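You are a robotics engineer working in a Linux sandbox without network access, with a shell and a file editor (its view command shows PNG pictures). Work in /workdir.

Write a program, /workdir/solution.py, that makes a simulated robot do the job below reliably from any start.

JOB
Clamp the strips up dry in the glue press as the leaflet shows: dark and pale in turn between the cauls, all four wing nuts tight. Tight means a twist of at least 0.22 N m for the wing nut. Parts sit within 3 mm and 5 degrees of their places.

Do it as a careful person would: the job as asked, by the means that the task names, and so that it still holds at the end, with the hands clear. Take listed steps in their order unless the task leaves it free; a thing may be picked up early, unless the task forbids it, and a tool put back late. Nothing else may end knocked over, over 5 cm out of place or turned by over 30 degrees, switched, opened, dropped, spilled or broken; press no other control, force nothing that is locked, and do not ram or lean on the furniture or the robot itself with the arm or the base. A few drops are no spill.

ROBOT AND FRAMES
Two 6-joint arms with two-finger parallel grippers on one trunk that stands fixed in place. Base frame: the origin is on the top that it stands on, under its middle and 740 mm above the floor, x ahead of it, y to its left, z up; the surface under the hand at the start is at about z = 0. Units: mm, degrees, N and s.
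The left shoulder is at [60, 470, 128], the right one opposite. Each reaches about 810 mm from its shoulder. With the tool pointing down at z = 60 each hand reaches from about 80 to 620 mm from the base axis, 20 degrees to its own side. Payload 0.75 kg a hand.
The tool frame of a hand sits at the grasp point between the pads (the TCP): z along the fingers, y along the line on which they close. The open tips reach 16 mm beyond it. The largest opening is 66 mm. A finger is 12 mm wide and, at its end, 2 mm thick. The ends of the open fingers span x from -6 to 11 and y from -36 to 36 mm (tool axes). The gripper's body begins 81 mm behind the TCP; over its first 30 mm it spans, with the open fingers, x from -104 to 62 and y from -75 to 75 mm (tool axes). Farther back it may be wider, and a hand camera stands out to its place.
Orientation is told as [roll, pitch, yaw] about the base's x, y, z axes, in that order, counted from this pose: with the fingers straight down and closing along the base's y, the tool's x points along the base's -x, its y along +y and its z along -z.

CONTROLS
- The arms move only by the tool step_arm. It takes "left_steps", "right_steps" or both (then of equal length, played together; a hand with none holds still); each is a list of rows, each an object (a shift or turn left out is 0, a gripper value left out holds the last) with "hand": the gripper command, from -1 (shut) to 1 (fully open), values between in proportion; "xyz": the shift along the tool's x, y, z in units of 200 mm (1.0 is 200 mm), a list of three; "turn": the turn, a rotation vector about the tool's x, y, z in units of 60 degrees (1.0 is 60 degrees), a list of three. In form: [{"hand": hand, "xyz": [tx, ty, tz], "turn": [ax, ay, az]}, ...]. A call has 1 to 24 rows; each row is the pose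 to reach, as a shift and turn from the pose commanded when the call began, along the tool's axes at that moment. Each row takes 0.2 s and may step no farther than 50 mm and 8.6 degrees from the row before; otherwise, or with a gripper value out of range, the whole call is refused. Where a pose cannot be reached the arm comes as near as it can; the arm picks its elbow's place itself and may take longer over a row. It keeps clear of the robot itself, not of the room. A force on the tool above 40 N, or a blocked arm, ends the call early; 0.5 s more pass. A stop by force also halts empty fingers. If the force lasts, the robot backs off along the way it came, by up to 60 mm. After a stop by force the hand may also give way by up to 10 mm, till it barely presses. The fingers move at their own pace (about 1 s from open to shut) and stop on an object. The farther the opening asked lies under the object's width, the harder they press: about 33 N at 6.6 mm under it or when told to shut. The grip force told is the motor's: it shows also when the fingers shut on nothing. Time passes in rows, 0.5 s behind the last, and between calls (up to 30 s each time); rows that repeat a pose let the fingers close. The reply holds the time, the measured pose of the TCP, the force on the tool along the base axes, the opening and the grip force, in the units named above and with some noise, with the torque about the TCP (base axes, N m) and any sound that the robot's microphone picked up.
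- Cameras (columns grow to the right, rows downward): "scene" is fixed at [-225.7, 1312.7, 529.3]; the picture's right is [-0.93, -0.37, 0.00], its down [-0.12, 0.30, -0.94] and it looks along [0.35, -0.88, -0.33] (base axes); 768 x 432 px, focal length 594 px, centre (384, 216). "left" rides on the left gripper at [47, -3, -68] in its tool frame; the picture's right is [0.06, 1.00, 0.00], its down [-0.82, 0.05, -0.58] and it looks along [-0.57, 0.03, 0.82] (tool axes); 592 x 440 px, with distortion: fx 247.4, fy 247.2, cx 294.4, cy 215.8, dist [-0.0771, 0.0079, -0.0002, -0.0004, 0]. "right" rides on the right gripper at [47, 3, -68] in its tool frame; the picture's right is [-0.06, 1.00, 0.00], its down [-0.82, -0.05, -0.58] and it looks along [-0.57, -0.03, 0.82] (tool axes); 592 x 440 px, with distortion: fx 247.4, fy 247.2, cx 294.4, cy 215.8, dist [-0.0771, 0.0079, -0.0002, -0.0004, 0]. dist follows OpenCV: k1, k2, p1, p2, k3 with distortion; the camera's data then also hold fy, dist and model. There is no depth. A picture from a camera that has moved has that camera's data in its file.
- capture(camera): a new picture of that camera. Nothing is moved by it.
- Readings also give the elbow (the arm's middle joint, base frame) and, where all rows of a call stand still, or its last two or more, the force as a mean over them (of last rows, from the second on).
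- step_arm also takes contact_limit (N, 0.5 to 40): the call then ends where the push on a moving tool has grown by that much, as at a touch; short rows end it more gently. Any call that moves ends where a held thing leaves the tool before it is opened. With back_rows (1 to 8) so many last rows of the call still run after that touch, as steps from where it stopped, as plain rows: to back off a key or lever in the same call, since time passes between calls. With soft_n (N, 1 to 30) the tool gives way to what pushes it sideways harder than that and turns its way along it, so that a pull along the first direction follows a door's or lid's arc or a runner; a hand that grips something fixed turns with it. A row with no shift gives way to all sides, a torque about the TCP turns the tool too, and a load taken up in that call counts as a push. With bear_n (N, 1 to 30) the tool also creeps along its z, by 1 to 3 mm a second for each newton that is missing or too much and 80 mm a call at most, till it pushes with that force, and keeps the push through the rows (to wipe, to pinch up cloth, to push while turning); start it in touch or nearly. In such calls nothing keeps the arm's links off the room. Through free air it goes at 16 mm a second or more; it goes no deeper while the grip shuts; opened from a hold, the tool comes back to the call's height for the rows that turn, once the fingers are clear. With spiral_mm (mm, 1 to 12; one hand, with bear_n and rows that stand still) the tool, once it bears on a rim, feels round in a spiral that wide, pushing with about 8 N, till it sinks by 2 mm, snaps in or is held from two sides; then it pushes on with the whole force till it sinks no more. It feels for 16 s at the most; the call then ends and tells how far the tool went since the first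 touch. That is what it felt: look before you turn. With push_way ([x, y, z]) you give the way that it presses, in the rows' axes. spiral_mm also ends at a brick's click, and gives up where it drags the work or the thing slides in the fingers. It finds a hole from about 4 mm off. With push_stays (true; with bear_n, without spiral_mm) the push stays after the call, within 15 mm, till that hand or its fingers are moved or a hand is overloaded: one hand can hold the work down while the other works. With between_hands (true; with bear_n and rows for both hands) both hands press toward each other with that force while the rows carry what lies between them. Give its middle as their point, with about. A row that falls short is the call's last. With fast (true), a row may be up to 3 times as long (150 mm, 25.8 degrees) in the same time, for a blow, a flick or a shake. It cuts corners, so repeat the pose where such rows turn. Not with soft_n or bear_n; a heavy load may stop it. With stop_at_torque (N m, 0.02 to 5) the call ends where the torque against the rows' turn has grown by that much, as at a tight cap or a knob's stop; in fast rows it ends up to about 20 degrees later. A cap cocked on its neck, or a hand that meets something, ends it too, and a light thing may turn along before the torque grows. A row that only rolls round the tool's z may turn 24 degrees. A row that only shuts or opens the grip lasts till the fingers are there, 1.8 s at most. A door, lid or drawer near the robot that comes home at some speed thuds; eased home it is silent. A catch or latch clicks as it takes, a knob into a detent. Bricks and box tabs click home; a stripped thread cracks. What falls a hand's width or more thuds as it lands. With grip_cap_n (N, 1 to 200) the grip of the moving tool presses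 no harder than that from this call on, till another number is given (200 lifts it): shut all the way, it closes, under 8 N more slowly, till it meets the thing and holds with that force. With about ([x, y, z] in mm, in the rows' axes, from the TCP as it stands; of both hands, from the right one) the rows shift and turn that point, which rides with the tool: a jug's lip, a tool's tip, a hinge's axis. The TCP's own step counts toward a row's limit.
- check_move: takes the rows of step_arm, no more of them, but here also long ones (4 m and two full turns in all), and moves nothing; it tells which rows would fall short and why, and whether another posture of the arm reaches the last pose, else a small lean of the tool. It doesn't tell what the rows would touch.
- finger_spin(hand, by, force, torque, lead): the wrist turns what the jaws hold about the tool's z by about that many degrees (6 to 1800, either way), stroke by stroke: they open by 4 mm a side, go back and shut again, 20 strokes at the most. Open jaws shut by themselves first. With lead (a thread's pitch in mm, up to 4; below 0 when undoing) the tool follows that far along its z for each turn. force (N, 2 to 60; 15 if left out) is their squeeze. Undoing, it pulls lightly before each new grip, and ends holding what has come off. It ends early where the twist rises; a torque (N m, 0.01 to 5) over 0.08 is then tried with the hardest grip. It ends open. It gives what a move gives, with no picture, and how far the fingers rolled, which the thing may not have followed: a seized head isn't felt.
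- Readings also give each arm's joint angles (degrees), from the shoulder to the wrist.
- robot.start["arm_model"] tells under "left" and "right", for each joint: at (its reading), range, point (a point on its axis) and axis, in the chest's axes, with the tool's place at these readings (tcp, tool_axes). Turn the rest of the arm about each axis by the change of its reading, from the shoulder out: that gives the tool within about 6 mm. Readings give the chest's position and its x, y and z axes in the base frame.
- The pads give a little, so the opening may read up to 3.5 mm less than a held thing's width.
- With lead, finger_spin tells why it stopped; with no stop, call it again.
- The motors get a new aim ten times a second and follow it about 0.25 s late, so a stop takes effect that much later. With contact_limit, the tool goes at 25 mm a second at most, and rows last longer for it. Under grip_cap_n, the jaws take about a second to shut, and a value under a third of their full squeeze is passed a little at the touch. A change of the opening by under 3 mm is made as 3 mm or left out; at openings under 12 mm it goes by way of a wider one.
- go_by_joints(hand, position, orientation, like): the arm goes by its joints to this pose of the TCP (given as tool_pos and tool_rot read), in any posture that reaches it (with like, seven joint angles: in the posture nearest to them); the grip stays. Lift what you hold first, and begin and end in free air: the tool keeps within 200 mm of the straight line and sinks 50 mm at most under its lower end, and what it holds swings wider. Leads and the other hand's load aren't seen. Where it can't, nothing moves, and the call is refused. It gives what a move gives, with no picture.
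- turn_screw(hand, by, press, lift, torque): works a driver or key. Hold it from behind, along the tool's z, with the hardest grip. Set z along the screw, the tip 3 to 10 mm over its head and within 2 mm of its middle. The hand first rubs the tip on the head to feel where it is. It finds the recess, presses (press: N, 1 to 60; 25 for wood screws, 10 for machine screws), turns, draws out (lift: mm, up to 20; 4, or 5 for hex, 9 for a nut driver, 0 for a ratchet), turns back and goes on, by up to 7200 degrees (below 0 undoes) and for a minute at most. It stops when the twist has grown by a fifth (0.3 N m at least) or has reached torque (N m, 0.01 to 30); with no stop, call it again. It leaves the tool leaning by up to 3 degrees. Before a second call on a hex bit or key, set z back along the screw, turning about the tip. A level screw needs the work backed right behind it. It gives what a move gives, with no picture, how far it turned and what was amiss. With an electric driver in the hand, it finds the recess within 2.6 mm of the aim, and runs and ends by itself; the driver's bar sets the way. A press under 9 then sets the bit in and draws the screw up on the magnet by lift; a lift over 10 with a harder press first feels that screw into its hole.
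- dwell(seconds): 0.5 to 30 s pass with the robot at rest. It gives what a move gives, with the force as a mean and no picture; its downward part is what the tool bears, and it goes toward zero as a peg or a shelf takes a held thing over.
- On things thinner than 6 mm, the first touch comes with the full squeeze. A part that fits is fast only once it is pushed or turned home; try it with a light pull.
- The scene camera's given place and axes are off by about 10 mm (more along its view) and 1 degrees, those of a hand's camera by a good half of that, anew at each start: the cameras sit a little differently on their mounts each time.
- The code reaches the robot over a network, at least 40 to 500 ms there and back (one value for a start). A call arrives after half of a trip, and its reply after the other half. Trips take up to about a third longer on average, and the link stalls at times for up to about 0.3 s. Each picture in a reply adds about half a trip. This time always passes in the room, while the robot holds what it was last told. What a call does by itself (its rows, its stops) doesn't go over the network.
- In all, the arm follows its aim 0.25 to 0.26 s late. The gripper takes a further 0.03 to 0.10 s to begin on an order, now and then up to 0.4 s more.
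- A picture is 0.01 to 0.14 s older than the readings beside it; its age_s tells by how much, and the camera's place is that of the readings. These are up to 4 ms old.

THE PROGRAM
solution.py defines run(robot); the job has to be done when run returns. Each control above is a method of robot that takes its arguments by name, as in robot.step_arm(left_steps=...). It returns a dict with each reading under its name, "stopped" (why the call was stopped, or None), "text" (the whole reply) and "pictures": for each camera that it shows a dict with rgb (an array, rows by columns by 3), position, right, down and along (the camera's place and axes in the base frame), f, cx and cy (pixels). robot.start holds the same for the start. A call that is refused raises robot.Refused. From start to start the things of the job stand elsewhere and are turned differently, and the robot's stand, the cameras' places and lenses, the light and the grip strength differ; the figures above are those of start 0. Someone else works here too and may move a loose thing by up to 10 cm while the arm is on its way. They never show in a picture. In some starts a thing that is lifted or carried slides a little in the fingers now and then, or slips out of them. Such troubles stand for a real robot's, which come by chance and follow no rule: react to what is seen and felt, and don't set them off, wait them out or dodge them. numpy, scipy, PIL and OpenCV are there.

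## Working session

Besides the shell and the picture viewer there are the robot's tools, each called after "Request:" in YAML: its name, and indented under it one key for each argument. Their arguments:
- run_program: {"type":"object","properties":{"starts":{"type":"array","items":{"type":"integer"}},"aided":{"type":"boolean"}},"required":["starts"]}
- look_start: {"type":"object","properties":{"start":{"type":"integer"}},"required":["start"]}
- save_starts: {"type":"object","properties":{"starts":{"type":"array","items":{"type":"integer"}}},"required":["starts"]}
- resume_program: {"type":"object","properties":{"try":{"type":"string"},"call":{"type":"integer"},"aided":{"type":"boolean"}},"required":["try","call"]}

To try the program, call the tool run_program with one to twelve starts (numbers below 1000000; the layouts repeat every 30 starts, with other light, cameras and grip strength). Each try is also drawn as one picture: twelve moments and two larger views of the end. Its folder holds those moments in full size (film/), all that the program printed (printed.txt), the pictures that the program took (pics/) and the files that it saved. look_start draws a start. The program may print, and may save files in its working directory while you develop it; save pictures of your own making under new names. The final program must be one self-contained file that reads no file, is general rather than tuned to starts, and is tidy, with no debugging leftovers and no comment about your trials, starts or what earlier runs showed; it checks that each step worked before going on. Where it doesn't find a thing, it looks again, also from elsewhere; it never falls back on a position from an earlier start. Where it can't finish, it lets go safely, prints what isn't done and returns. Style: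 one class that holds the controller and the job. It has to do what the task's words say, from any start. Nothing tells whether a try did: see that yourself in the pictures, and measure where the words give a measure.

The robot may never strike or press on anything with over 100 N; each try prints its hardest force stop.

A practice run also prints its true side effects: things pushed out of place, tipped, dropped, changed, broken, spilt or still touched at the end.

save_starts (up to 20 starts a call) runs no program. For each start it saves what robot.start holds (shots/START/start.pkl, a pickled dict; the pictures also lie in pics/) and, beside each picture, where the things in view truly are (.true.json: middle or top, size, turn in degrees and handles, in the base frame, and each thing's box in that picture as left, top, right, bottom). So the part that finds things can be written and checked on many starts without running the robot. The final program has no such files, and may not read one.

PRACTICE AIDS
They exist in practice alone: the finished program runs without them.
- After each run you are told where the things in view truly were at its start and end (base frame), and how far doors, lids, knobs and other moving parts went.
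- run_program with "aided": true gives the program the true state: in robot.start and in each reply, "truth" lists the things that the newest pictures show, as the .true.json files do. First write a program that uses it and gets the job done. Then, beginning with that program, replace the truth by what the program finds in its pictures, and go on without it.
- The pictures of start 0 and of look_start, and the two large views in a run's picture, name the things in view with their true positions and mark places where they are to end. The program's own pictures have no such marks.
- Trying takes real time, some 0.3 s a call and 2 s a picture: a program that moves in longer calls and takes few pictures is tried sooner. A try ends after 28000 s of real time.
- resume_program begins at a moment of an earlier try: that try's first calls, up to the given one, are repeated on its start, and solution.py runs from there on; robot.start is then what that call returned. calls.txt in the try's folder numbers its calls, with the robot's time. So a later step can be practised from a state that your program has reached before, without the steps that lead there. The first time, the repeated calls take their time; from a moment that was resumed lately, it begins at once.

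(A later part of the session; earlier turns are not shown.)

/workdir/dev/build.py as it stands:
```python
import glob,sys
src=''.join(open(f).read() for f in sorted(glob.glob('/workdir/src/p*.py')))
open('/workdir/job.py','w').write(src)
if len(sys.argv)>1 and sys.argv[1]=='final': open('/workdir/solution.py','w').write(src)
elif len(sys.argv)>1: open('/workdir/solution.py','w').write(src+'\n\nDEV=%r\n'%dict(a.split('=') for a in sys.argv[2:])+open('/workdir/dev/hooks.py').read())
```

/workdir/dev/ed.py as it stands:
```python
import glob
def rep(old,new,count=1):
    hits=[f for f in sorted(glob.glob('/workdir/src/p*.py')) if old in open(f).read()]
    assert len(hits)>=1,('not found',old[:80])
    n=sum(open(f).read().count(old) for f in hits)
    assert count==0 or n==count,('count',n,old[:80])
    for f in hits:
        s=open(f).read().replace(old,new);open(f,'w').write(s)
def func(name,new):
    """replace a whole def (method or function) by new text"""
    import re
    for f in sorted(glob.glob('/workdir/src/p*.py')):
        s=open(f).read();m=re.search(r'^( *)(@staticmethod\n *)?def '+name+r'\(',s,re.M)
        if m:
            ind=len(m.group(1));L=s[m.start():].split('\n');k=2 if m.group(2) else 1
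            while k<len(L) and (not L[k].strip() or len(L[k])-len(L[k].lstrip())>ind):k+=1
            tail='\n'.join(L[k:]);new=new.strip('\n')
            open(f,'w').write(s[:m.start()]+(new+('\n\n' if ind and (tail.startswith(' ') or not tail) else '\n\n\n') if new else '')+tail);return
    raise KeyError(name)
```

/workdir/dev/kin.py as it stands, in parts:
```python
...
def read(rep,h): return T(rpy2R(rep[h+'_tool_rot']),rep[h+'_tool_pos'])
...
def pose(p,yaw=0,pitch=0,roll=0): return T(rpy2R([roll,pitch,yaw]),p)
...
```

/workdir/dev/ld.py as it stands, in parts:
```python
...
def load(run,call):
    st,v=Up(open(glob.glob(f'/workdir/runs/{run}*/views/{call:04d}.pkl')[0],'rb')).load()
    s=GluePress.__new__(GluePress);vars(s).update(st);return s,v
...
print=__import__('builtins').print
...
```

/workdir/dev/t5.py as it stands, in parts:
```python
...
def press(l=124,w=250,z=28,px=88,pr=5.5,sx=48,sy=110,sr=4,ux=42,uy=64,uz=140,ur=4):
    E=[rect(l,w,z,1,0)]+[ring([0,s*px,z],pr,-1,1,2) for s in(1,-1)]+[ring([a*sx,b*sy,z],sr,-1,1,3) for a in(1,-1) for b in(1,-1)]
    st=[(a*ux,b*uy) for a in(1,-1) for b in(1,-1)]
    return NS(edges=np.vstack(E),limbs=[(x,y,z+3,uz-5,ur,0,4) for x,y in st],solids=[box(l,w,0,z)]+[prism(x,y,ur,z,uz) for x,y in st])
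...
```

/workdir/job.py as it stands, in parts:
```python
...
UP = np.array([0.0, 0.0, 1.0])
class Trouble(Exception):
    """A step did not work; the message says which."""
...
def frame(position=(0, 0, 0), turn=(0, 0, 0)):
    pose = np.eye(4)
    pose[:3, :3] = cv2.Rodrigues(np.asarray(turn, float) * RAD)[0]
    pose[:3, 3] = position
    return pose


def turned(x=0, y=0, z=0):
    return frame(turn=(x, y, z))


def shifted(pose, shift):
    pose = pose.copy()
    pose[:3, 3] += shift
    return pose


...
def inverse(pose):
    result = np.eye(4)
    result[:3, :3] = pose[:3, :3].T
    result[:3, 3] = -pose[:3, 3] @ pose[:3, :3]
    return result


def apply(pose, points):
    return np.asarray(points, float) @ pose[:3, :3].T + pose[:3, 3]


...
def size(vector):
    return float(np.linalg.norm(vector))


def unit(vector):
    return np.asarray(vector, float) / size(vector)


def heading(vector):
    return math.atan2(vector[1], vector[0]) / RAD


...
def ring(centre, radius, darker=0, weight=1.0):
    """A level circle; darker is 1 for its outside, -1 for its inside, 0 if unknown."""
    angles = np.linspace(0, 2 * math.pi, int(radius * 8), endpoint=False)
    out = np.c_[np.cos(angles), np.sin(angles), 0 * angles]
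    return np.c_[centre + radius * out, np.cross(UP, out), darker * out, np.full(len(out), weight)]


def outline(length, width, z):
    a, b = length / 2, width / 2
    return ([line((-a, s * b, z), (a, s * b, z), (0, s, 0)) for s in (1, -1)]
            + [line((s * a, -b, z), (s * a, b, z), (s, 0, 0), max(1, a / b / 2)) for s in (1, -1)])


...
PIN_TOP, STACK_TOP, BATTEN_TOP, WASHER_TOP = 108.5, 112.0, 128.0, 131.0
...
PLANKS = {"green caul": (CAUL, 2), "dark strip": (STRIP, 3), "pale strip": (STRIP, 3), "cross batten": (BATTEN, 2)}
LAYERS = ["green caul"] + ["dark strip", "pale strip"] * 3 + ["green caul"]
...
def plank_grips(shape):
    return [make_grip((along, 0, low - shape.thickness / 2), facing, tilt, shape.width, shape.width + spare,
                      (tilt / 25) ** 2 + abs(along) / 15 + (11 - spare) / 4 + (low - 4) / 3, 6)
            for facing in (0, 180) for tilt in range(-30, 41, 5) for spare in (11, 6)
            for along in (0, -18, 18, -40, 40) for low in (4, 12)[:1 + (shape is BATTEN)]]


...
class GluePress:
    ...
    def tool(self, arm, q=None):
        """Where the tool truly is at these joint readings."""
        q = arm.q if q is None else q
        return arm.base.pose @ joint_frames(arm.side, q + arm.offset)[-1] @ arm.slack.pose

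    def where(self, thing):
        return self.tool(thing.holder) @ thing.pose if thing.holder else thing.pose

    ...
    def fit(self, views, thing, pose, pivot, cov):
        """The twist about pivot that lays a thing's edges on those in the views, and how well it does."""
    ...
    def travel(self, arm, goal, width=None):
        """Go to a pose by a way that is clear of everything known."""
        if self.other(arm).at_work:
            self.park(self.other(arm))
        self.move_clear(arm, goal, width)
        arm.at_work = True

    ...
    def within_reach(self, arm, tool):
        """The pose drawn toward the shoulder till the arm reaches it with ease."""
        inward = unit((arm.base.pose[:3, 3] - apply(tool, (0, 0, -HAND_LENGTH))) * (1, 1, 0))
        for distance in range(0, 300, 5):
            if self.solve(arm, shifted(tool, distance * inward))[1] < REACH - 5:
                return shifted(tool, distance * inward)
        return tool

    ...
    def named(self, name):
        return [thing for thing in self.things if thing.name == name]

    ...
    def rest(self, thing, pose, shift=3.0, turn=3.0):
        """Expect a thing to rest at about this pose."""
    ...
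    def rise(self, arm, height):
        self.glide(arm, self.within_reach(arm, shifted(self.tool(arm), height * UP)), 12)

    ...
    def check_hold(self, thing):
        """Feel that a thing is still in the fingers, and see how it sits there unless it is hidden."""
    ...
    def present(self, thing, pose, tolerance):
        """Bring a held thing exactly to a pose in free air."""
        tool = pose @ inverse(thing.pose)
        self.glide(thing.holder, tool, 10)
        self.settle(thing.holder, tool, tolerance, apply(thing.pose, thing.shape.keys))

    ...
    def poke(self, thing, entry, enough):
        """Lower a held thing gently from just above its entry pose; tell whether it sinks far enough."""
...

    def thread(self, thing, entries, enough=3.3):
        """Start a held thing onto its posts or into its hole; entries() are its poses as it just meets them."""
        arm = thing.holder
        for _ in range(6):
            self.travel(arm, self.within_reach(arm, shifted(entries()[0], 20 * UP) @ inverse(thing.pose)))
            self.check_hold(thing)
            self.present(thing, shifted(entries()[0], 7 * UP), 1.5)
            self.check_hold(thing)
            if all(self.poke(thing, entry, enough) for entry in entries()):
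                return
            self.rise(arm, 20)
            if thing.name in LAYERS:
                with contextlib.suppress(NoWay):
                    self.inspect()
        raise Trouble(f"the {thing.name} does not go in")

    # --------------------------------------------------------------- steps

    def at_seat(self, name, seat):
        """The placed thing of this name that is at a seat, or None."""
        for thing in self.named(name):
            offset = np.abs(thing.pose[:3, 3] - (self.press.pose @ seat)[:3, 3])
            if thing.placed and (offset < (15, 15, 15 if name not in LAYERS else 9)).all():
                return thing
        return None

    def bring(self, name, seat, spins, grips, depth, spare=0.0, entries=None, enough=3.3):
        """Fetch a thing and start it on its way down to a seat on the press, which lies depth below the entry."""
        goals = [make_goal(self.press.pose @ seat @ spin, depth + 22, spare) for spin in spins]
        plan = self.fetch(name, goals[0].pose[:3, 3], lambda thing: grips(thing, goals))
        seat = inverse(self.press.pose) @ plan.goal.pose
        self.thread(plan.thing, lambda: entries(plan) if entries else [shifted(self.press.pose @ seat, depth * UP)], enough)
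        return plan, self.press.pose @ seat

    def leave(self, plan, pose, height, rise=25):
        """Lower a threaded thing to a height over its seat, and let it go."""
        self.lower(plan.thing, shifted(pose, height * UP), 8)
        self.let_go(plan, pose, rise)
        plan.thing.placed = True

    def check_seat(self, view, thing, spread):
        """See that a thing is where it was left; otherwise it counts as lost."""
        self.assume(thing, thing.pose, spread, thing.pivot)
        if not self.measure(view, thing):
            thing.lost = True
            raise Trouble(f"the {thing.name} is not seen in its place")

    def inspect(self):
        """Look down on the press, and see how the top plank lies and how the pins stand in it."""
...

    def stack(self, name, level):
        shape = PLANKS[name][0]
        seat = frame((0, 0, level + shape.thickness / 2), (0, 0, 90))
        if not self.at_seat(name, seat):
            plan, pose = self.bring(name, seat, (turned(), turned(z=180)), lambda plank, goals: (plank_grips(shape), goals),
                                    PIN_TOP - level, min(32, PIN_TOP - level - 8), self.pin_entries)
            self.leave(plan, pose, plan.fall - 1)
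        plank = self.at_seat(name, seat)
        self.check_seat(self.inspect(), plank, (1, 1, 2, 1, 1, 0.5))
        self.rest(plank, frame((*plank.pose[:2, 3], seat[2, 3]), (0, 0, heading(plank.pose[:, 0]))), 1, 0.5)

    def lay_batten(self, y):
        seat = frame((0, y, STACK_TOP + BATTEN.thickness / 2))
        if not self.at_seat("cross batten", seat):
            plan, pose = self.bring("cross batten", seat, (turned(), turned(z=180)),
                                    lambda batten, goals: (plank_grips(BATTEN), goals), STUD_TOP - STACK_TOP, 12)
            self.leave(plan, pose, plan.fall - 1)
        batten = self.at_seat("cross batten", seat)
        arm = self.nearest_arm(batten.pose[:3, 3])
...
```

```bash
cd /workdir/dev; cat > y3.py <<'EOF'
exec(open('ld.py').read())
import re
R=[]
for run in ('039_start3','039_start4','039_start5','047_start13'):
    log=open(glob.glob(f'/workdir/runs/{run}/log.txt')[0]).read()
    calls=[(int(a),b) for a,b in re.findall(r'\[(\d+)\] see (green caul|dark strip|pale strip): ok',log)]
    for call,name in sorted(set(calls)):
        try: s,v=load(run,call)
        except Exception as e: continue
        s.random=np.random.default_rng(0)
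        v.arm=next(a for a in s.arms if a.name==v.arm.name)
        tcp=s.tool(v.arm)[:3,3]
        t=min(s.named(name),key=lambda t:size(s.where(t)[:3,3]-tcp))
        if t.placed or t.holder or size(t.pose[:3,3]-tcp)>90: continue
        out=[]
        for inset in (0,0.2):
            sh=t.shape; old=sh.edges; half=sh.thickness/2
            sh.edges=np.vstack(outline(210-2*inset,44-2*inset,half)+[ring((q*88,0,half),5.5,-1,3) for q in (1,-1)])
            f=s.fit([v],t,t.pose,t.pose[:3,3],np.diag(np.square([3,3,2,1,1,2.])))
            sh.edges=old
            eye=apply(inverse(f.pose),v.camera[:3,3]); far=-np.sign(eye[0])
            zf,zn=apply(f.pose,[(far*100,0,0),(eye[0]+far*30,0,0)])[:,2]-half
            out+=[f.match,zn,zf]
        print(run,call,name,v.arm.name,'eye',eye.round(),np.round(out,2)); R.append([name[0]=='d',name[0]=='p',*out])
R=np.array(R,float)
for k,sel in (('dark',R[:,0]>0),('pale',R[:,1]>0),('green',R[:,:2].sum(1)==0)): print(k,R[sel,2:].mean(0),R[sel,2:].std(0))
EOF
python3 y3.py
```

```text
039_start3 135 green caul left eye [-57.  -1. 120.] [ 0.87 -0.15  0.31  0.87  0.87  1.25]
039_start3 137 green caul left eye [-55.   1.  96.] [ 0.87 -0.02  0.52  0.87  0.8   1.27]
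039_start3 163 dark strip left eye [-55.   0. 123.] [ 0.78 -0.77  0.16  0.78  0.29  1.09]
039_start3 165 dark strip left eye [-55.   0.  98.] [ 0.79 -0.22  0.6   0.79  0.62  1.34]
039_start3 191 pale strip right eye [-51.  -1. 124.] [ 0.87 -0.18  0.27  0.87  0.89  1.27]
039_start3 193 pale strip right eye [-51.  -0.  96.] [ 0.87 -0.21 -0.03  0.87  0.62  0.74]
039_start3 224 dark strip left eye [-54.   0. 124.] [ 0.74 -0.84  0.34  0.74  0.24  1.33]
039_start3 226 dark strip left eye [-53.  -0.  96.] [ 0.67 -0.22  1.11  0.69  0.59  1.86]
039_start3 259 pale strip right eye [ 50.   1. 123.] [0.87 0.21 0.61 0.87 1.27 1.59]
039_start3 261 pale strip right eye [50. -0. 98.] [0.87 0.03 0.21 0.87 0.87 0.99]
039_start3 287 dark strip left eye [ 54.  -0. 125.] [ 0.79 -0.47  0.51  0.79  0.59  1.48]
039_start3 289 dark strip left eye [53. -0. 97.] [ 0.75 -0.15  0.97  0.75  0.67  1.71]
039_start3 318 pale strip right eye [ 49.   1. 122.] [0.87 0.28 0.63 0.87 1.33 1.62]
039_start3 320 pale strip right eye [50. -1. 96.] [0.87 0.31 0.53 0.87 1.14 1.29]
039_start3 347 green caul right eye [-51.   2. 122.] [ 0.87 -0.49  0.16  0.87  0.55  1.12]
039_start3 349 green caul right eye [-51.   1.  96.] [ 0.87 -0.35  0.07  0.87  0.47  0.84]
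039_start4 129 green caul left eye [-48.   1. 131.] [ 0.87 -0.28  0.37  0.87  0.83  1.41]
039_start4 131 green caul left eye [-47.   1. 104.] [ 0.87 -0.29  0.38  0.87  0.6   1.21]
039_start4 162 dark strip left eye [-47.   4. 134.] [ 0.83 -1.09  0.01  0.83  0.07  1.1 ]
039_start4 164 dark strip left eye [-47.   1. 108.] [ 0.83 -0.4   0.81  0.83  0.54  1.7 ]
039_start4 206 pale strip right eye [-45.   1. 126.] [ 0.87 -0.2   0.45  0.87  0.87  1.44]
039_start4 208 pale strip right eye [-45.   3.  99.] [ 0.87 -0.25  0.41  0.87  0.61  1.22]
039_start4 234 dark strip left eye [ 46.  -1. 134.] [ 0.84 -0.77  0.22  0.84  0.37  1.28]
039_start4 236 dark strip left eye [ 46.  -1. 105.] [0.81 0.24 1.35 0.81 1.15 2.2 ]
039_start4 262 pale strip right eye [-66.   5. 112.] [ 0.86 -0.43 -0.69  0.87  0.53  0.16]
039_start4 264 pale strip right eye [-65.   2.  85.] [ 0.87  0.08 -0.2   0.87  0.81  0.47]
039_start4 296 dark strip left eye [-47.   2. 132.] [ 0.84 -0.55  0.58  0.84  0.58  1.64]
039_start4 298 dark strip left eye [-45.   2. 105.] [0.82 0.17 1.32 0.82 1.07 2.15]
039_start4 317 dark strip left eye [ 49.  -0. 131.] [ 0.81 -0.57  0.37  0.81  0.54  1.4 ]
039_start4 319 dark strip left eye [ 46.  -3. 107.] [ 0.79 -0.37  0.68  0.79  0.55  1.54]
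039_start4 351 pale strip right eye [-45.   1. 125.] [0.87 0.24 0.17 0.87 1.32 1.19]
039_start4 353 pale strip right eye [-46.   3.  97.] [0.86 0.27 0.07 0.87 1.1  0.83]
039_start4 377 green caul right eye [  1.  70. 112.] [0.85 0.42 0.55 0.86 0.62 0.74]
039_start4 385 green caul right eye [  0.  57. 112.] [0.85 0.23 0.33 0.86 0.46 0.55]
039_start4 387 green caul right eye [  3.  68. 113.] [0.85 0.26 0.4  0.86 0.47 0.59]
039_start4 392 green caul right eye [  7.  86. 110.] [0.69 0.92 1.15 0.65 1.92 2.15]
039_start4 394 green caul right eye [ 64.  -4. 109.] [ 0.87 -0.71 -0.13  0.87  0.21  0.69]
039_start4 396 green caul right eye [64. -4. 84.] [0.86 0.12 0.47 0.86 0.84 1.12]
039_start5 268 green caul left eye [ 62.   7. 117.] [ 0.87 -0.45 -0.04  0.87  0.56  0.87]
039_start5 270 green caul left eye [64.  8. 91.] [ 0.87 -0.24  0.05  0.87  0.54  0.73]
039_start5 296 dark strip left eye [-64.  -6. 118.] [ 0.81 -0.44  0.25  0.81  0.57  1.17]
039_start5 298 dark strip left eye [-63.  -7.  94.] [ 0.81 -0.37  0.18  0.81  0.45  0.9 ]
039_start5 333 pale strip right eye [ 41.  -5. 127.] [ 0.87 -0.21  0.46  0.87  0.87  1.48]
039_start5 335 pale strip right eye [ 42.  -6. 102.] [ 0.87 -0.09  0.65  0.87  0.79  1.48]
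039_start5 383 dark strip left eye [ 67.   6. 118.] [0.81 0.01 0.38 0.8  1.05 1.24]
039_start5 385 dark strip left eye [63.  7. 93.] [0.77 0.35 0.8  0.78 1.16 1.49]
039_start5 411 pale strip right eye [-41.   6. 128.] [ 0.87 -0.1   0.56  0.87  1.    1.57]
039_start5 413 pale strip right eye [-43.   7. 101.] [0.87 0.06 0.74 0.87 0.92 1.56]
039_start5 451 dark strip left eye [ 62.   7. 117.] [ 0.82 -0.5  -0.25  0.81  0.51  0.66]
039_start5 453 dark strip left eye [63.  5. 92.] [ 0.82 -0.59 -0.11  0.82  0.21  0.62]
039_start5 498 pale strip right eye [ 42.  -6. 125.] [0.87 0.17 0.78 0.87 1.23 1.78]
039_start5 500 pale strip right eye [ 43.  -6. 102.] [0.87 0.22 0.77 0.87 1.09 1.59]
039_start5 545 green caul right eye [-11.   6. 137.] [ 0.87 -0.77 -0.19  0.87  0.39  0.94]
039_start5 547 green caul right eye [-11.   6. 113.] [ 0.87 -0.75 -0.15  0.87  0.22  0.8 ]
047_start13 218 dark strip left eye [-59.  -0. 103.] [0.8  0.09 0.11 0.8  0.99 0.91]
047_start13 220 dark strip left eye [-59.  -0.  74.] [0.82 0.71 0.54 0.82 1.33 1.12]
dark [ 0.8  -0.31  0.5   0.8   0.64  1.36] [0.04 0.42 0.43 0.04 0.33 0.41]
pale [0.87 0.01 0.36 0.87 0.96 1.24] [0.   0.22 0.37 0.   0.24 0.43]
green [ 0.85 -0.16  0.27  0.85  0.65  1.02] [0.04 0.45 0.33 0.05 0.38 0.39]
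```

```bash
cd /workdir/dev; cat > y4.py <<'EOF'
import numpy as np,glob,re
for run in sorted(glob.glob('/workdir/runs/046_*')+glob.glob('/workdir/runs/044_start1[245]')):
    M=np.loadtxt(run+'/moves.txt'); log=open(run+'/log.txt').read()
    seats=[(int(a),b,np.array(c.split(),float)) for a,b,c in re.findall(r'\[(\d+)\] seated (green caul|dark strip|pale strip) \[([^\]]*)\]',log)]
    o=[]
    for call,name,p in seats:
        m=M[(M[:,0]<call)&(M[:,2]==8)&(M[:,3]==0)][-1]
        o.append(f"{'L' if m[1]>0 else 'R'} hand({m[-3]:.1f},{m[-2]:.1f},{m[-1]:.1f}) seat({p[0]:.1f},{p[1]:.1f})")
    print(run[-11:],' | '.join(o))
EOF
python3 y4.py
```

```text
044_start12 R hand(0.4,0.3,-0.4) seat(0.7,-0.7) | L hand(-0.5,-2.1,0.8) seat(-0.7,-1.8) | R hand(1.7,-0.7,-0.8) seat(1.7,-1.7) | L hand(0.8,-0.5,-0.8) seat(0.6,1.0) | R hand(2.0,0.7,1.5) seat(1.9,-0.3) | L hand(0.0,0.6,0.6) seat(-0.1,2.3) | R hand(0.1,1.1,1.6) seat(0.3,-0.2) | R hand(-0.5,1.4,1.2) seat(-0.4,-0.8)
044_start14 R hand(0.8,0.8,0.6) seat(0.4,-0.4) | L hand(-0.7,-0.9,0.8) seat(0.9,-1.1) | R hand(1.6,-0.1,-1.0) seat(1.3,-1.3) | L hand(-0.6,-0.8,1.0) seat(-0.7,-0.1) | R hand(0.8,-0.9,1.0) seat(0.8,-2.2) | L hand(-1.3,-0.7,0.9) seat(-1.1,-0.2) | R hand(-0.3,1.0,-0.1) seat(-0.8,-0.0) | L hand(-0.6,-0.4,-0.0) seat(-0.8,0.2)
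044_start15 R hand(0.5,0.1,1.3) seat(1.1,-0.6) | L hand(1.7,-0.7,1.5) seat(1.4,0.5) | R hand(1.1,-0.4,0.6) seat(1.6,-1.9) | L hand(0.1,-0.4,0.4) seat(0.5,0.6) | R hand(0.6,-0.4,0.9) seat(1.1,-2.0) | L hand(1.8,0.3,0.0) seat(1.7,1.7) | R hand(0.3,0.5,0.4) seat(0.3,-0.4) | L hand(0.7,-0.2,1.8) seat(0.6,2.1)
/046_start0 L hand(-0.1,-1.4,2.3) seat(0.1,-0.8) | L hand(-0.3,-0.3,1.3) seat(-0.7,0.7) | R hand(-0.1,0.2,-0.1) seat(-0.7,-0.7) | L hand(-0.8,-0.5,2.5) seat(-0.8,0.2) | R hand(-1.0,-0.1,1.0) seat(-0.7,-0.6) | L hand(-0.0,0.0,0.3) seat(-0.3,1.4) | R hand(-0.0,0.6,4.2) seat(-0.2,-0.3) | R hand(-0.7,0.7,1.1) seat(-0.8,-0.7)
046_start13 R hand(0.8,0.5,-0.6) seat(0.3,-0.8) | L hand(-0.9,-0.6,1.8) seat(-1.2,1.1) | R hand(-0.5,0.7,-0.4) seat(0.2,-0.5) | L hand(0.1,-0.4,-1.1) seat(-0.2,-0.2) | R hand(0.9,0.2,1.2) seat(0.5,-1.3) | L hand(-1.2,-0.8,2.1) seat(0.6,1.8) | R hand(0.7,0.3,1.1) seat(-0.1,-1.0) | R hand(0.5,0.4,0.6) seat(0.0,-1.1)
046_start16 L hand(0.6,0.5,1.4) seat(1.1,1.1) | L hand(1.1,-1.1,0.7) seat(1.0,-0.4) | R hand(2.4,1.2,1.3) seat(1.2,-0.9) | L hand(2.1,0.1,0.2) seat(0.9,0.8) | R hand(0.9,0.4,1.6) seat(0.6,-1.9) | L hand(1.5,-0.4,0.9) seat(1.6,1.2) | R hand(1.4,-0.6,0.9) seat(1.1,-1.9) | R hand(1.3,-0.6,1.4) seat(0.5,-2.6)
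046_start17 R hand(0.5,1.1,0.2) seat(0.9,-0.1) | L hand(-0.9,-0.4,-0.9) seat(-0.9,0.8) | R hand(-0.1,0.3,-0.2) seat(-0.1,-0.8) | L hand(-0.3,-1.4,1.8) seat(-0.2,-1.4) | R hand(0.5,-0.0,1.4) seat(0.6,-1.7) | L hand(0.8,0.2,-0.7) seat(1.2,1.6) | R hand(-0.6,0.2,1.8) seat(-0.4,-1.1) | L hand(-0.8,-0.8,0.6) seat(-0.2,1.6)
046_start18 L hand(0.7,0.0,1.4) seat(-0.3,0.4) | L hand(-1.3,-1.4,0.3) seat(0.4,-1.0) | R hand(1.1,0.2,0.9) seat(1.4,-1.3) | L hand(0.6,1.5,-0.4) seat(0.7,2.3) | R hand(1.4,2.0,1.7) seat(1.0,0.2) | L hand(1.1,1.1,-0.7) seat(1.4,2.0) | R hand(1.3,1.7,0.3) seat(0.9,-1.1) | R hand(-0.4,1.3,1.0) seat(-0.2,-0.9)
046_start19 L hand(0.4,-1.1,-1.6) seat(0.4,-0.7) | L hand(1.1,-0.0,1.4) seat(0.6,0.4) | R hand(-0.3,0.3,1.3) seat(-0.8,-1.1) | L hand(-1.0,0.7,-1.6) seat(-0.4,-1.9) | R hand(0.9,0.7,-0.2) seat(0.3,-1.1) | L hand(0.8,-0.8,-0.6) seat(0.0,0.1) | R hand(1.2,-0.8,0.3) seat(0.4,-2.2) | R hand(-0.0,0.4,2.5) seat(-0.6,-0.6)
```

```bash
cd /workdir/dev; cp -r ../src ../src_046; python3 - <<'EOF'
from ed import *
func('thread','''
    def thread(self, thing, entries, enough=3.3):
        """Start a held thing onto its posts or into its hole, and return the shift with which it went in.

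        entries() are its poses as it just meets them.  A long plank shows only its far end, at a glancing
        angle that makes it seem too far off, so it is aimed ahead, and by another amount if it catches.
        """
        arm, tool = thing.holder, thing.plan.goal.pose @ thing.plan.grip
        for ahead in (1.2, 1.2, 3.0, -0.6, 1.2, 4.0):
            shift = -ahead * unit(tool[:3, 0] * (1, 1, 0)) if thing.name in LAYERS else np.zeros(3)
            self.travel(arm, self.within_reach(arm, shifted(entries()[0], shift + 20 * UP) @ inverse(thing.pose)))
            self.check_hold(thing)
            self.present(thing, shifted(entries()[0], shift + 7 * UP), 1.5)
            self.check_hold(thing)
            if all(self.poke(thing, shifted(entry, shift), enough) for entry in entries()):
                return shift
            self.rise(arm, 20)
            if thing.name in LAYERS:
                with contextlib.suppress(NoWay):
                    self.inspect()
        raise Trouble(f"the {thing.name} does not go in")
''')
rep('''        self.thread(plan.thing, lambda: entries(plan) if entries else [shifted(self.press.pose @ seat, depth * UP)], enough)
        return plan, self.press.pose @ seat
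''','''        entries = entries or (lambda plan: [shifted(self.press.pose @ seat, depth * UP)])
        shift = self.thread(plan.thing, lambda: entries(plan), enough)
        return plan, shifted(self.press.pose @ seat, shift)
''')
func('stack','''
    def stack(self, name, level):
        """Lay a plank over the pins; the top one steers them and all under it, so it is laid again if it is off."""
        shape = PLANKS[name][0]
        seat = frame((0, 0, level + shape.thickness / 2), (0, 0, 90))
        for tolerance in (2.2, 2.6, math.inf):
            if not self.at_seat(name, seat):
                plan, pose = self.bring(name, seat, (turned(), turned(z=180)),
                                        lambda plank, goals: (plank_grips(shape), goals),
                                        PIN_TOP - level, min(32, PIN_TOP - level - 8), self.pin_entries)
                self.leave(plan, pose, plan.fall - 1)
            plank = self.at_seat(name, seat)
            self.check_seat(self.inspect(), plank, (1, 1, 2, 1, 1, 0.5))
            self.rest(plank, frame((*plank.pose[:2, 3], seat[2, 3]), (0, 0, heading(plank.pose[:, 0]))), 1, 0.5)
            if level + shape.thickness < STACK_TOP or size((plank.pose - self.press.pose)[:2, 3]) < tolerance:
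                return
            plank.placed = False
''')
EOF
ls ../runs/046_start16/state_1[01]*; python3 build.py dev resume=$(ls ../runs/046_start16/state_11_*) skip=10 last=12 v=1
```

```text
../runs/046_start16/state_10_408.pkl
../runs/046_start16/state_11_435.pkl
```

Request:
resume_program:
  try: "046_start16"
  call: 435

```text
start 16: the program crashed; ended at 929 s after 0 calls; force stops 0; side effects: none; picture: runs/048_start16/film.png
truly, at the start (base frame, mm): green caul middle [307.0, 127.0, 6.0], turned -2.0 degrees; dark strip middle [350.0, 217.0, 5.0], turned -1.0 degrees; pale strip middle [366.0, -307.0, 5.0], turned -1.0 degrees; dark strip middle [327.0, 288.0, 5.0], turned 0.0 degrees; pale strip middle [291.0, -377.0, 5.0], turned -5.0 degrees; dark strip middle [332.0, 408.0, 5.0], turned -15.0 degrees; pale strip middle [397.0, -474.0, 5.0], turned 4.0 degrees; green caul middle [338.0, -236.0, 6.0], turned 0.0 degrees; cross batten middle [390.0, 23.0, 8.0], turned -89.0 degrees; cross batten middle [383.0, -138.0, 8.0], turned -95.0 degrees; guide pin middle [501.0, 96.0, 54.0], turned -89.0 degrees; guide pin middle [506.0, -184.0, 54.0], turned -89.0 degrees; wide washer middle [474.0, 48.0, 28.0], turned -89.0 degrees; wide washer middle [475.0, -14.0, 28.0], turned -89.0 degrees; wide washer middle [476.0, -76.0, 28.0], turned -89.0 degrees; wide washer middle [477.0, -138.0, 28.0], turned -89.0 degrees
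truly, at the end (base frame, mm): green caul middle [294.0, -50.0, 34.0], turned -90.0 degrees; dark strip middle [294.0, -50.0, 45.0], turned -90.0 degrees; pale strip middle [294.0, -50.0, 55.0], turned 90.0 degrees; dark strip middle [294.0, -51.0, 65.0], turned -90.0 degrees; pale strip middle [294.0, -51.0, 75.0], turned 90.0 degrees; dark strip middle [294.0, -51.0, 85.0], turned -90.0 degrees; pale strip middle [294.0, -52.0, 95.0], turned 90.0 degrees; green caul middle [294.0, -53.0, 106.0], turned 90.0 degrees; cross batten middle [390.0, 23.0, 8.0], turned -89.0 degrees; cross batten middle [383.0, -138.0, 8.0], turned -95.0 degrees; guide pin middle [294.0, 37.0, 57.0], turned -123.0 degrees; guide pin middle [294.0, -139.0, 57.0], turned -101.0 degrees; wide washer middle [473.0, 48.0, 28.0], turned -89.0 degrees; wide washer middle [474.0, -14.0, 28.0], turned -89.0 degrees; wide washer middle [476.0, -76.0, 28.0], turned -89.0 degrees; wide washer middle [477.0, -138.0, 28.0], turned -89.0 degrees
Traceback (most recent call last):
  File "solution.py", line 2018, in run
    job = Dev.__new__(Dev); vars(job).update(Up(open(DEV['resume'], 'rb')).load())
                                                ~~~~^^^^^^^^^^^^^^^^^^^^^
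FileNotFoundError: [Errno 2] No such file or directory: '../runs/046_start16/state_11_435.pkl'
```

```bash
cd /workdir/dev; python3 build.py dev resume=/workdir/runs/046_start16/state_11_435.pkl skip=10 last=12
```

```text
(no output)
```

Request:
resume_program:
  try: "046_start16"
  call: 435

```text
start 16: the program ran to its end; ended at 1042 s after 54 calls; force stops 0; side effects: none; picture: runs/049_start16/film.png
truly, at the start (base frame, mm): green caul middle [307.0, 127.0, 6.0], turned -2.0 degrees; dark strip middle [350.0, 217.0, 5.0], turned -1.0 degrees; pale strip middle [366.0, -307.0, 5.0], turned -1.0 degrees; dark strip middle [327.0, 288.0, 5.0], turned 0.0 degrees; pale strip middle [291.0, -377.0, 5.0], turned -5.0 degrees; dark strip middle [332.0, 408.0, 5.0], turned -15.0 degrees; pale strip middle [397.0, -474.0, 5.0], turned 4.0 degrees; green caul middle [338.0, -236.0, 6.0], turned 0.0 degrees; cross batten middle [390.0, 23.0, 8.0], turned -89.0 degrees; cross batten middle [383.0, -138.0, 8.0], turned -95.0 degrees; guide pin middle [501.0, 96.0, 54.0], turned -89.0 degrees; guide pin middle [506.0, -184.0, 54.0], turned -89.0 degrees; wide washer middle [474.0, 48.0, 28.0], turned -89.0 degrees; wide washer middle [475.0, -14.0, 28.0], turned -89.0 degrees; wide washer middle [476.0, -76.0, 28.0], turned -89.0 degrees; wide washer middle [477.0, -138.0, 28.0], turned -89.0 degrees
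truly, at the end (base frame, mm): green caul middle [294.0, -50.0, 34.0], turned -90.0 degrees; dark strip middle [294.0, -51.0, 45.0], turned -90.0 degrees; pale strip middle [294.0, -51.0, 55.0], turned 90.0 degrees; dark strip middle [294.0, -52.0, 65.0], turned -90.0 degrees; pale strip middle [294.0, -52.0, 75.0], turned 90.0 degrees; dark strip middle [294.0, -52.0, 85.0], turned -90.0 degrees; pale strip middle [295.0, -51.0, 95.0], turned 90.0 degrees; green caul middle [295.0, -51.0, 106.0], turned 90.0 degrees; cross batten middle [294.0, 14.0, 120.0], turned 0.0 degrees; cross batten middle [383.0, -138.0, 8.0], turned -95.0 degrees; guide pin middle [294.0, 37.0, 57.0], turned -124.0 degrees; wide washer middle [473.0, 48.0, 28.0], turned -89.0 degrees; wide washer middle [474.0, -14.0, 28.0], turned -89.0 degrees; wide washer middle [476.0, -76.0, 28.0], turned -89.0 degrees; wide washer middle [477.0, -138.0, 28.0], turned -89.0 degrees; wing nut middle [523.0, 49.0, 30.0], turned 1.0 degrees
end: stage 13 call 489 pics 15 wall 57 cpu 13
```

```bash
cd /workdir; cut -c1-220 runs/049_start16/log.txt
```

```text
== stage 11 persist ['stack', 'green caul', 100.0] call 435 wall 0 cpu 1
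   [437] see green caul: ok 0.82 n311 twist [ 0.01  0.05  0.18 -0.2  -0.18 -0.06]
   [437] see guide pin: NO 0.00 n0 twist [0. 0. 0. 0. 0. 0.]
   [437] see guide pin: NO 0.00 n0 twist [0. 0. 0. 0. 0. 0.]
   [437] see green caul: ok 0.82 n311 twist [-0.    0.05  0.05 -0.07 -0.28  0.  ]
   [437] seated green caul [  0.51  -2.48 106.03] lean 0.5
   [437] plan green caul: right cost 1.1 gap 4.8 fall 0.0 open 55 | at [289. -49. 116.] lean 0 q6 -25 str 518 -> at [288. -47. 116.] lean 0 q6 -25 str 520 (0.3s)
   [440] see green caul: ok 0.64 n228 twist [-0.04  0.78 -0.51 -0.06 -0.03  0.06]
   [442] see green caul: ok 0.60 n241 twist [ 0.08  0.47 -0.17 -0.04  0.   -0.01]
   [444] settle 2 -> 0.85 (tol 1.2) [-1.  -1.6  4.1] [0.1 2.7 1.6] [-0.2 -0.4 -1.7]
   [446] settle 0 -> 0.22 (tol 0.8) [ 0.1 -0.2 -0.1]
   [447] grip 43.2 force 32.9
   [449] see green caul held: ok 0.82*/0.82/0.77 n246 twist [-0.2   0.23 -0.37  0.59 -0.17  0.02]
   [451] see green caul held: ok 0.82*/0.82/0.82 n247 twist [-0.02  0.07  0.1  -0.07 -0.04 -0.04]
   [452] settle 0 -> 0.85 (tol 1.5) [ 0.1 -0.5 -1.2]
   [453] see green caul held: ok 0.82*/0.82/0.82 n248 twist [-0.01  0.1   0.03 -0.05 -0.02 -0.01]
   [457] settle 3 -> 0.62 (tol 0.8) [-0.5  0.7 -0.1] [-0.8  0.8 -0.4] [-0.9  0.5 -1.4] [-0.2  0.5 -0.3]
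   [459] see green caul held: ok 0.82*/0.82/0.82 n248 twist [-0.02  0.09  0.03 -0.03 -0.01 -0.01]
   [459] poke True off [ 0.57 -1.09 -4.1 ] lean 0.2
   [464] see green caul: ok 0.83 n309 twist [ 1.45 -2.19  0.07 -0.21 -0.15 -0.29]
   [464] see guide pin: NO 0.00 n0 twist [0. 0. 0. 0. 0. 0.]
   [464] see guide pin: NO 0.00 n0 twist [0. 0. 0. 0. 0. 0.]
   [464] see green caul: ok 0.84 n310 twist [ 0.01  0.06  0.01 -0.07 -0.19 -0.01]
   [464] seated green caul [  1.5   -0.89 106.03] lean 0.5
== stage 12 persist ['lay_batten', 64] call 464 wall 27 cpu 5
   [464] plan cross batten: left cost 15.6 gap 3.8 fall 0 open 34 | at [387.  68.  17.] lean 15 q6 128 str 489 -> at [242.  14. 129.] lean 15 q6 -107 str 516 (3.2s)
   [468] see cross batten: ok 0.86 n167 twist [-0.29  0.06 -0.35 -0.15 -0.06 -0.04]
   [470] see cross batten: ok 0.85 n186 twist [-0.05  0.12 -0.08  0.05 -0.03  0.01]
   [470] settle 0 -> 1.12 (tol 1.2) [-0.4 -0.2  2.5]
   [472] settle 0 -> 0.78 (tol 0.8) [-0.7 -0.3  0.5]
   [473] grip 27.0 force 33.0
   [475] see cross batten held: ok 0.80*/0.80/0.80 n191 twist [ 0.12  0.43 -0.18 -0.44 -0.38  0.29]
   [479] see cross batten held: ok 0.81*/0.81/0.80 n191 twist [-0.21  0.02 -0.11 -0.17 -0.05 -0.02]
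   [480] settle 0 -> 0.66 (tol 1.5) [0.3 0.2 1.1]
   [481] see cross batten held: ok 0.79*/0.79/0.79 n192 twist [-0.14  0.02  0.03 -0.05  0.07 -0.01]
   [482] settle 0 -> 0.27 (tol 0.8) [-0.1  0.1  0.4]
   [484] see cross batten held: ok 0.82*/0.82/0.82 n192 twist [-0.01  0.02  0.   -0.07  0.    0.  ]
   [484] poke True off [ 0.54  0.63 -7.08] lean 0.2
   [489] see cross batten: ok 0.79 n199 twist [ 0.54 -0.22 -0.73  1.1  -0.48  0.25]
   [489] seated cross batten [  0.54  63.8  119.27] lean 1.2
end: stage 13 call 489 pics 15 wall 57 cpu 13
```

```bash
cd /workdir/dev; cat > lint.py <<'EOF'
import ast,re,collections
src=open('/workdir/job.py').read(); tree=ast.parse(src)
words=collections.Counter(re.findall(r'[A-Za-z_]\w*',re.sub(r'""".*?"""|#.*','',src,flags=re.S) if 0 else src))
loads=collections.Counter()
for n in ast.walk(tree):
    if isinstance(n,ast.Name) and isinstance(n.ctx,ast.Load): loads[n.id]+=1
    if isinstance(n,ast.Attribute) and isinstance(n.ctx,ast.Load): loads[n.attr]+=1
for n in ast.walk(tree):
    if isinstance(n,(ast.FunctionDef,ast.ClassDef)) and not loads[n.name] and not n.name.startswith('__'): print('unused def',n.name)
    if isinstance(n,ast.Attribute) and isinstance(n.ctx,ast.Store) and not loads[n.attr]: print('unused attr',n.attr,n.lineno)
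    if isinstance(n,ast.Call) and getattr(n.func,'id','')=='Record':
        for k in n.keywords:
            if k.arg and not loads[k.arg]: print('unused field',k.arg,n.lineno)
    if isinstance(n,ast.FunctionDef):
        l={x.id for x in ast.walk(n) if isinstance(x,ast.Name) and isinstance(x.ctx,ast.Load)}
        st={x.id for x in ast.walk(n) if isinstance(x,ast.Name) and isinstance(x.ctx,ast.Store)}|{a.arg for a in n.args.args}
        for v in st-l-{'_'}: print('unused local',n.name,v)
for n in tree.body:
    if isinstance(n,ast.Assign):
        for x in ast.walk(n):
            if isinstance(x,ast.Name) and isinstance(x.ctx,ast.Store) and not loads[x.id]: print('unused global',x.id)
for i,l in enumerate(src.split('\n'),1):
    if len(l)>120: print('long',i,len(l),l.strip()[:70])
print(len(src.split('\n')),'lines')
EOF
python3 build.py; python3 lint.py
```

```text
unused def run
unused local tool self
unused local edge_map self
long 715 121 offsets = steps[1:-1] + np.clip((before - after) / 4 / np.minimum(befo
long 808 122 xs, ys = (centre[k] + step * np.arange(-int(span[k] / step) - rim, int
long 884 121 rows.append({"xyz": (step[:3, 3] / 200).tolist(), "turn": (turn_betwee
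long 990 121 parts = [(tool @ pose, shape) for pose, shape in hand_parts(width) + (
long 1047 121 options.append(((swing / 30) ** 2 + (tip / 12) ** 2 + 8 * (back - 1) +
long 1090 126 lift = level + 1.6 - apply(tool, box((-1.3, 8.5), (-grip.opening / 2, 
long 1095 121 pick = Record(arm=arm, grip=inverse(thing.pose) @ tool, width=grip.wid
long 1293 121 (apply(self.rack.pose, (15, arm.side * y, 27)), 140, swing, 30) for y,
long 1341 124 name, fit = max((self.identify(views, stand_in(thing.shape, placed), p
long 1362 123 self.assume(thing, pose, (shift, shift, 0.3, 0.5, 0.5, turn * (thing.s
long 1371 123 return min(gap_to(cloud, [(pose, shape)], 45), *(arm.wall - (arm.side 
long 1711 123 goals += [make_goal(spot @ pose, 35, 0, 2 * math.cos(spin * RAD) ** 2,
1887 lines
```

```bash
cd /workdir; for r in runs/0{23,39,40,41,44,46}_*; do echo "== $r"; grep -E "Trying|^found|left the tool|thud" $r/log.txt | awk '{print substr($0,1,150)}' | grep -v "in row 1[0-9] " | head -8; done
```

```text
== runs/023_start1
   [194] !! stopped in row 7 (right hand): the held thing left the tool; the commanded pose is now the measured one | 't: 420.7\nleft_tool_pos: [315.2
Trying again, as the right arm was stopped: stopped in row 7 (right hand): the held thing left the tool; the commanded pose is now the measured one.
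found again [ -1.78  -0.4  -34.76] 0.41272955727268384 -0.694187895382505
Trying again, as the pale strip does not go in.
== runs/023_start2
Trying again, as no way to take a cross batten.
Trying again, as no way to take a cross batten.
Trying again, as no way to take a cross batten.
Trying again, as no way to take a cross batten.
== runs/023_start3
Trying again, as the guide pin is not seen in the fingers.
== runs/039_start1
Trying again, as there is no place to look from.
Trying again, as there is no place to look from.
Trying again, as there is no place to look from.
Trying again, as there is no place to look from.
Trying again, as there is no place to look from.
== runs/039_start3
   [802] !! stopped in row 7 (right hand): the held thing left the tool; the commanded pose is now the measured one | []
Trying again, as the right arm was stopped.
== runs/039_start4
found dark strip 159 moved [-92.56   3.72   0.08] lean 5 placed False
   [305] !! stopped in row 8 (left hand): the held thing left the tool; the commanded pose is now the measured one | []
Trying again, as the left arm was stopped.
found dark strip 314 moved [   6.46   87.32 -104.88] lean 1 placed False
Trying again, as a pose is out of reach.
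Trying again, as the green caul does not go in.
Trying again, as the hand has no room.
Trying again, as the hand has no room.
== runs/039_start5
Trying again, as the guide pin does not go in.
found guide pin 233 moved [-44.74  12.97 -45.48] lean 90 placed False
Trying again, as the green caul does not go in.
Trying again, as the hand has no room.
Trying again, as the hand has no room.
Trying again, as the hand has no room.
Trying again, as the hand has no room.
== runs/040_start1
found pale strip 252 moved [32.29 45.3   0.31] lean 2 placed False
Trying again, as the right arm was stopped.
== runs/040_start2
   [451] !! stopped in row 7 (right hand): the held thing left the tool; the commanded pose is now the measured one | []
Trying again, as the right arm was stopped.
found washer 464 moved [  0.15  -1.81 -33.82] lean 0 placed False
Trying again, as the right arm was stopped.
   [818] !! stopped in row 5 (right hand): the held thing left the tool; the commanded pose is now the measured one | []
Trying again, as the right arm was stopped.
== runs/040_start4
found pale strip 255 moved [62.13 16.69  0.46] lean 0 placed False
   [992] !! stopped in row 21 (right hand): the held thing left the tool; the commanded pose is now the measured one | []
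== runs/040_start5
Trying again, as the wing nut is not seen on its stud.
found wing nut 625 moved [-1.41  2.42 -0.89] lean 2 placed True
Trying again, as a pose is out of reach.
Trying again, as a pose is out of reach.
Trying again, as a pose is out of reach.
Trying again, as a pose is out of reach.
Trying again, as a pose is out of reach.
== runs/041_start10
   [263] !! stopped in row 5 (left hand): the held thing left the tool; the commanded pose is now the measured one | []
Trying again, as the left arm was stopped.
found dark strip 272 moved [ -7.02   8.85 -69.62] lean 2 placed False
   [348] !! stopped in row 7 (left hand): the held thing left the tool; the commanded pose is now the measured one | []
Trying again, as the left arm was stopped.
found dark strip 357 moved [ -2.75  -0.26 -35.19] lean 1 placed False
== runs/041_start5
Trying again, as the left arm was stopped.
found green caul 153 moved [   4.24   63.27 -161.52] lean 2 placed False
   [1066] !! stopped in row 20 (right hand): the held thing left the tool; the commanded pose is now the measured one | []
== runs/041_start6
   [957] !! stopped in row 9 (left hand): the held thing left the tool; the commanded pose is now the measured one | []
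Trying again, as the arm has no clear way.
   [1046] !! stopped in row 22 (right hand): the held thing left the tool; the commanded pose is now the measured one | []
== runs/041_start7
== runs/041_start8
Trying again, as the left arm was stopped.
Trying again, as the left arm was stopped.
Trying again, as the left arm was stopped.
Trying again, as the left arm was stopped.
Trying again, as the left arm was stopped.
== runs/041_start9
== runs/044_start11
Trying again, as the guide pin does not go in.
found guide pin 210 moved [-29.58   0.06 -45.45] lean 90 placed False
== runs/044_start12
== runs/044_start13
Trying again, as a pose is out of reach.
Trying again, as a pose is out of reach.
Trying again, as a pose is out of reach.
Trying again, as a pose is out of reach.
Trying again, as a pose is out of reach.
== runs/044_start14
== runs/044_start15
== runs/044_start8
Trying again, as the left arm was stopped.
Trying again, as the left arm was stopped.
Trying again, as the left arm was stopped.
Trying again, as the left arm was stopped.
Trying again, as the left arm was stopped.
== runs/046_start0
== runs/046_start13
Trying again, as the dark strip does not go in.
== runs/046_start16
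== runs/046_start17
== runs/046_start18
found green caul 342 moved [-68.37  -7.62  -0.67] lean 2 placed False
== runs/046_start19
```

```bash
cd /workdir; f(){ grep -v -E "identify|settle" runs/$1/log.txt | awk -v a=$2 -v b=$3 '{n=$0; sub(/^ *\[/,"",n); n=n+0; if (n>=a && n<=b) print substr($0,1,200)}'; echo; }; f 039_start4 292 320; f 041_start5 126 156; f 041_start10 250 275; sed -n '300,306p' runs/039_start4/calls.txt; sed -n '138,146p' runs/041_start5/calls.txt; sed -n '258,264p' runs/041_start10/calls.txt
```

```text
   [292] see guide pin: ok 0.78 n26 twist [ 0.09 -0.11 -0.01  0.59  1.01 -0.  ]
   [292] see guide pin: ok 0.72 n25 twist [ 0.1  -0.01 -0.01  0.86  0.19  0.01]
   [292] see pale strip: ok 0.85 n239 twist [ 2.01 -1.05 -0.18 -0.1  -0.1  -0.05]
   [292] seated pale strip [ 2.   -1.05 74.82] lean 0.1
   [292] plan dark strip: left cost 0.9 gap 4.8 fall 0.0 open 55 | at [314. 432.  17.] lean 0 q6 14 str 270 -> at [242.  -5.  97.] lean 0 q6 -14 str 537 (0.2s)
   [296] see dark strip: ok 0.84 n220 twist [ 0.51 -0.38 -0.35  0.02 -0.43  0.02]
   [298] see dark strip: ok 0.82 n237 twist [-0.1   0.02  0.34  0.06 -0.12  0.01]
   [302] grip 43.0 force 28.2
   [304] see dark strip held: ok 0.60*/0.60/0.60 n244 twist [-0.05 -0.07  0.06  0.11 -0.1   0.04]
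   [305] !! stopped in row 8 (left hand): the held thing left the tool; the commanded pose is now the measured one | []
   [305] recover
   [308] find_again dark strip [387.03 262.82 109.77]
   [314] plan dark strip: left cost 0.7 gap 4.7 fall 4.0 open 55 | at [397. 348.  18.] lean 1 q6 -5 str 369 -> at [242.  -5.  98.] lean 0 q6 -14 str 537 (0.2s)
   [317] see dark strip: ok 0.81 n219 twist [ 0.76 -0.6  -0.25 -0.09 -0.43  0.04]
   [319] see dark strip: ok 0.78 n239 twist [-0.43  0.25 -0.07  0.08 -0.15  0.01]

   [130] see guide pin: ok 0.74 n44 twist [ 0.49 -0.3  -0.05  0.39  0.08  0.02]
   [130] see guide pin: ok 0.76 n43 twist [ 0.28 -0.07 -0.03 -0.08 -0.12  0.06]
   [130] see guide pin: ok 0.76 n43 twist [ 0.09 -0.06 -0.24  0.04 -0.04  0.02]
   [130] seated guide pin [  0.24 -88.1   57.27] lean 0.1
   [130] plan green caul: left cost 2.9 gap 4.0 fall 8 open 55 | at [324. 124.  19.] lean 15 q6 64 str 410 -> at [293. -49.  47.] lean 15 q6 -28 str 535 (0.9s)
   [133] see green caul: ok 0.87 n191 twist [ 0.14  0.22 -0.09 -0.03 -0.04 -0.09]
   [135] see green caul: ok 0.87 n206 twist [ 0.01  0.23  0.15  0.04 -0.03  0.01]
   [141] grip 42.9 force 33.1
   [143] see green caul held: ok 0.79*/0.81/0.80 n211 twist [ 0.16 -0.29  0.62  0.03  0.05 -0.03]
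   [144] !! stopped in row 10 (left hand): the held thing left the tool; the commanded pose is now the measured one | ['heard: thud']
   [144] recover
   [147] find_again green caul [322.61  78.39 167.28]
   [153] plan green caul: right cost 1.2 gap 4.8 fall 4 open 55 | at [ 320. -223.   17.] lean 0 q6 40 str 372 -> at [293. -44.  45.] lean 0 q6 -30 str 502 (0.3s)

   [252] see dark strip: ok 0.82 n212 twist [ 1.23 -0.33 -0.28 -0.03 -0.29 -0.11]
   [254] see dark strip: ok 0.81 n227 twist [ 0.03 -0.18  0.19  0.01  0.01 -0.02]
   [260] grip 43.0 force 33.0
   [262] see dark strip held: ok 0.54*/0.55/0.54 n230 twist [-0.12 -0.19  0.41  0.3  -0.01 -0.  ]
   [263] !! stopped in row 5 (left hand): the held thing left the tool; the commanded pose is now the measured one | []
   [263] recover
   [266] find_again dark strip [303.67 359.83  74.74]
   [272] plan dark strip: left cost 0.9 gap 4.7 fall 0 open 55 | at [301. 368.  18.] lean 2 q6 25 str 278 -> at [294.  -2.  78.] lean 0 q6 -26 str 548 (0.2s)
   [275] see dark strip: ok 0.82 n221 twist [ 1.04 -0.18 -0.5  -0.13 -0.46 -0.11]

300 585.3 s step_arm
301 586.7 s step_arm
302 588.3 s step_arm
303 590.5 s step_arm
304 590.6 s capture
305 594.4 s step_arm
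306 596.0 s step_arm
138 286.8 s step_arm
139 288.3 s step_arm
140 289.8 s step_arm
141 291.4 s step_arm
142 293.7 s step_arm
143 294.0 s capture
144 299.6 s step_arm
145 301.3 s step_arm
146 302.4 s step_arm
258 578.1 s step_arm
259 579.8 s step_arm
260 581.8 s step_arm
261 584.2 s step_arm
262 584.6 s capture
263 588.4 s step_arm
264 590.5 s step_arm
```

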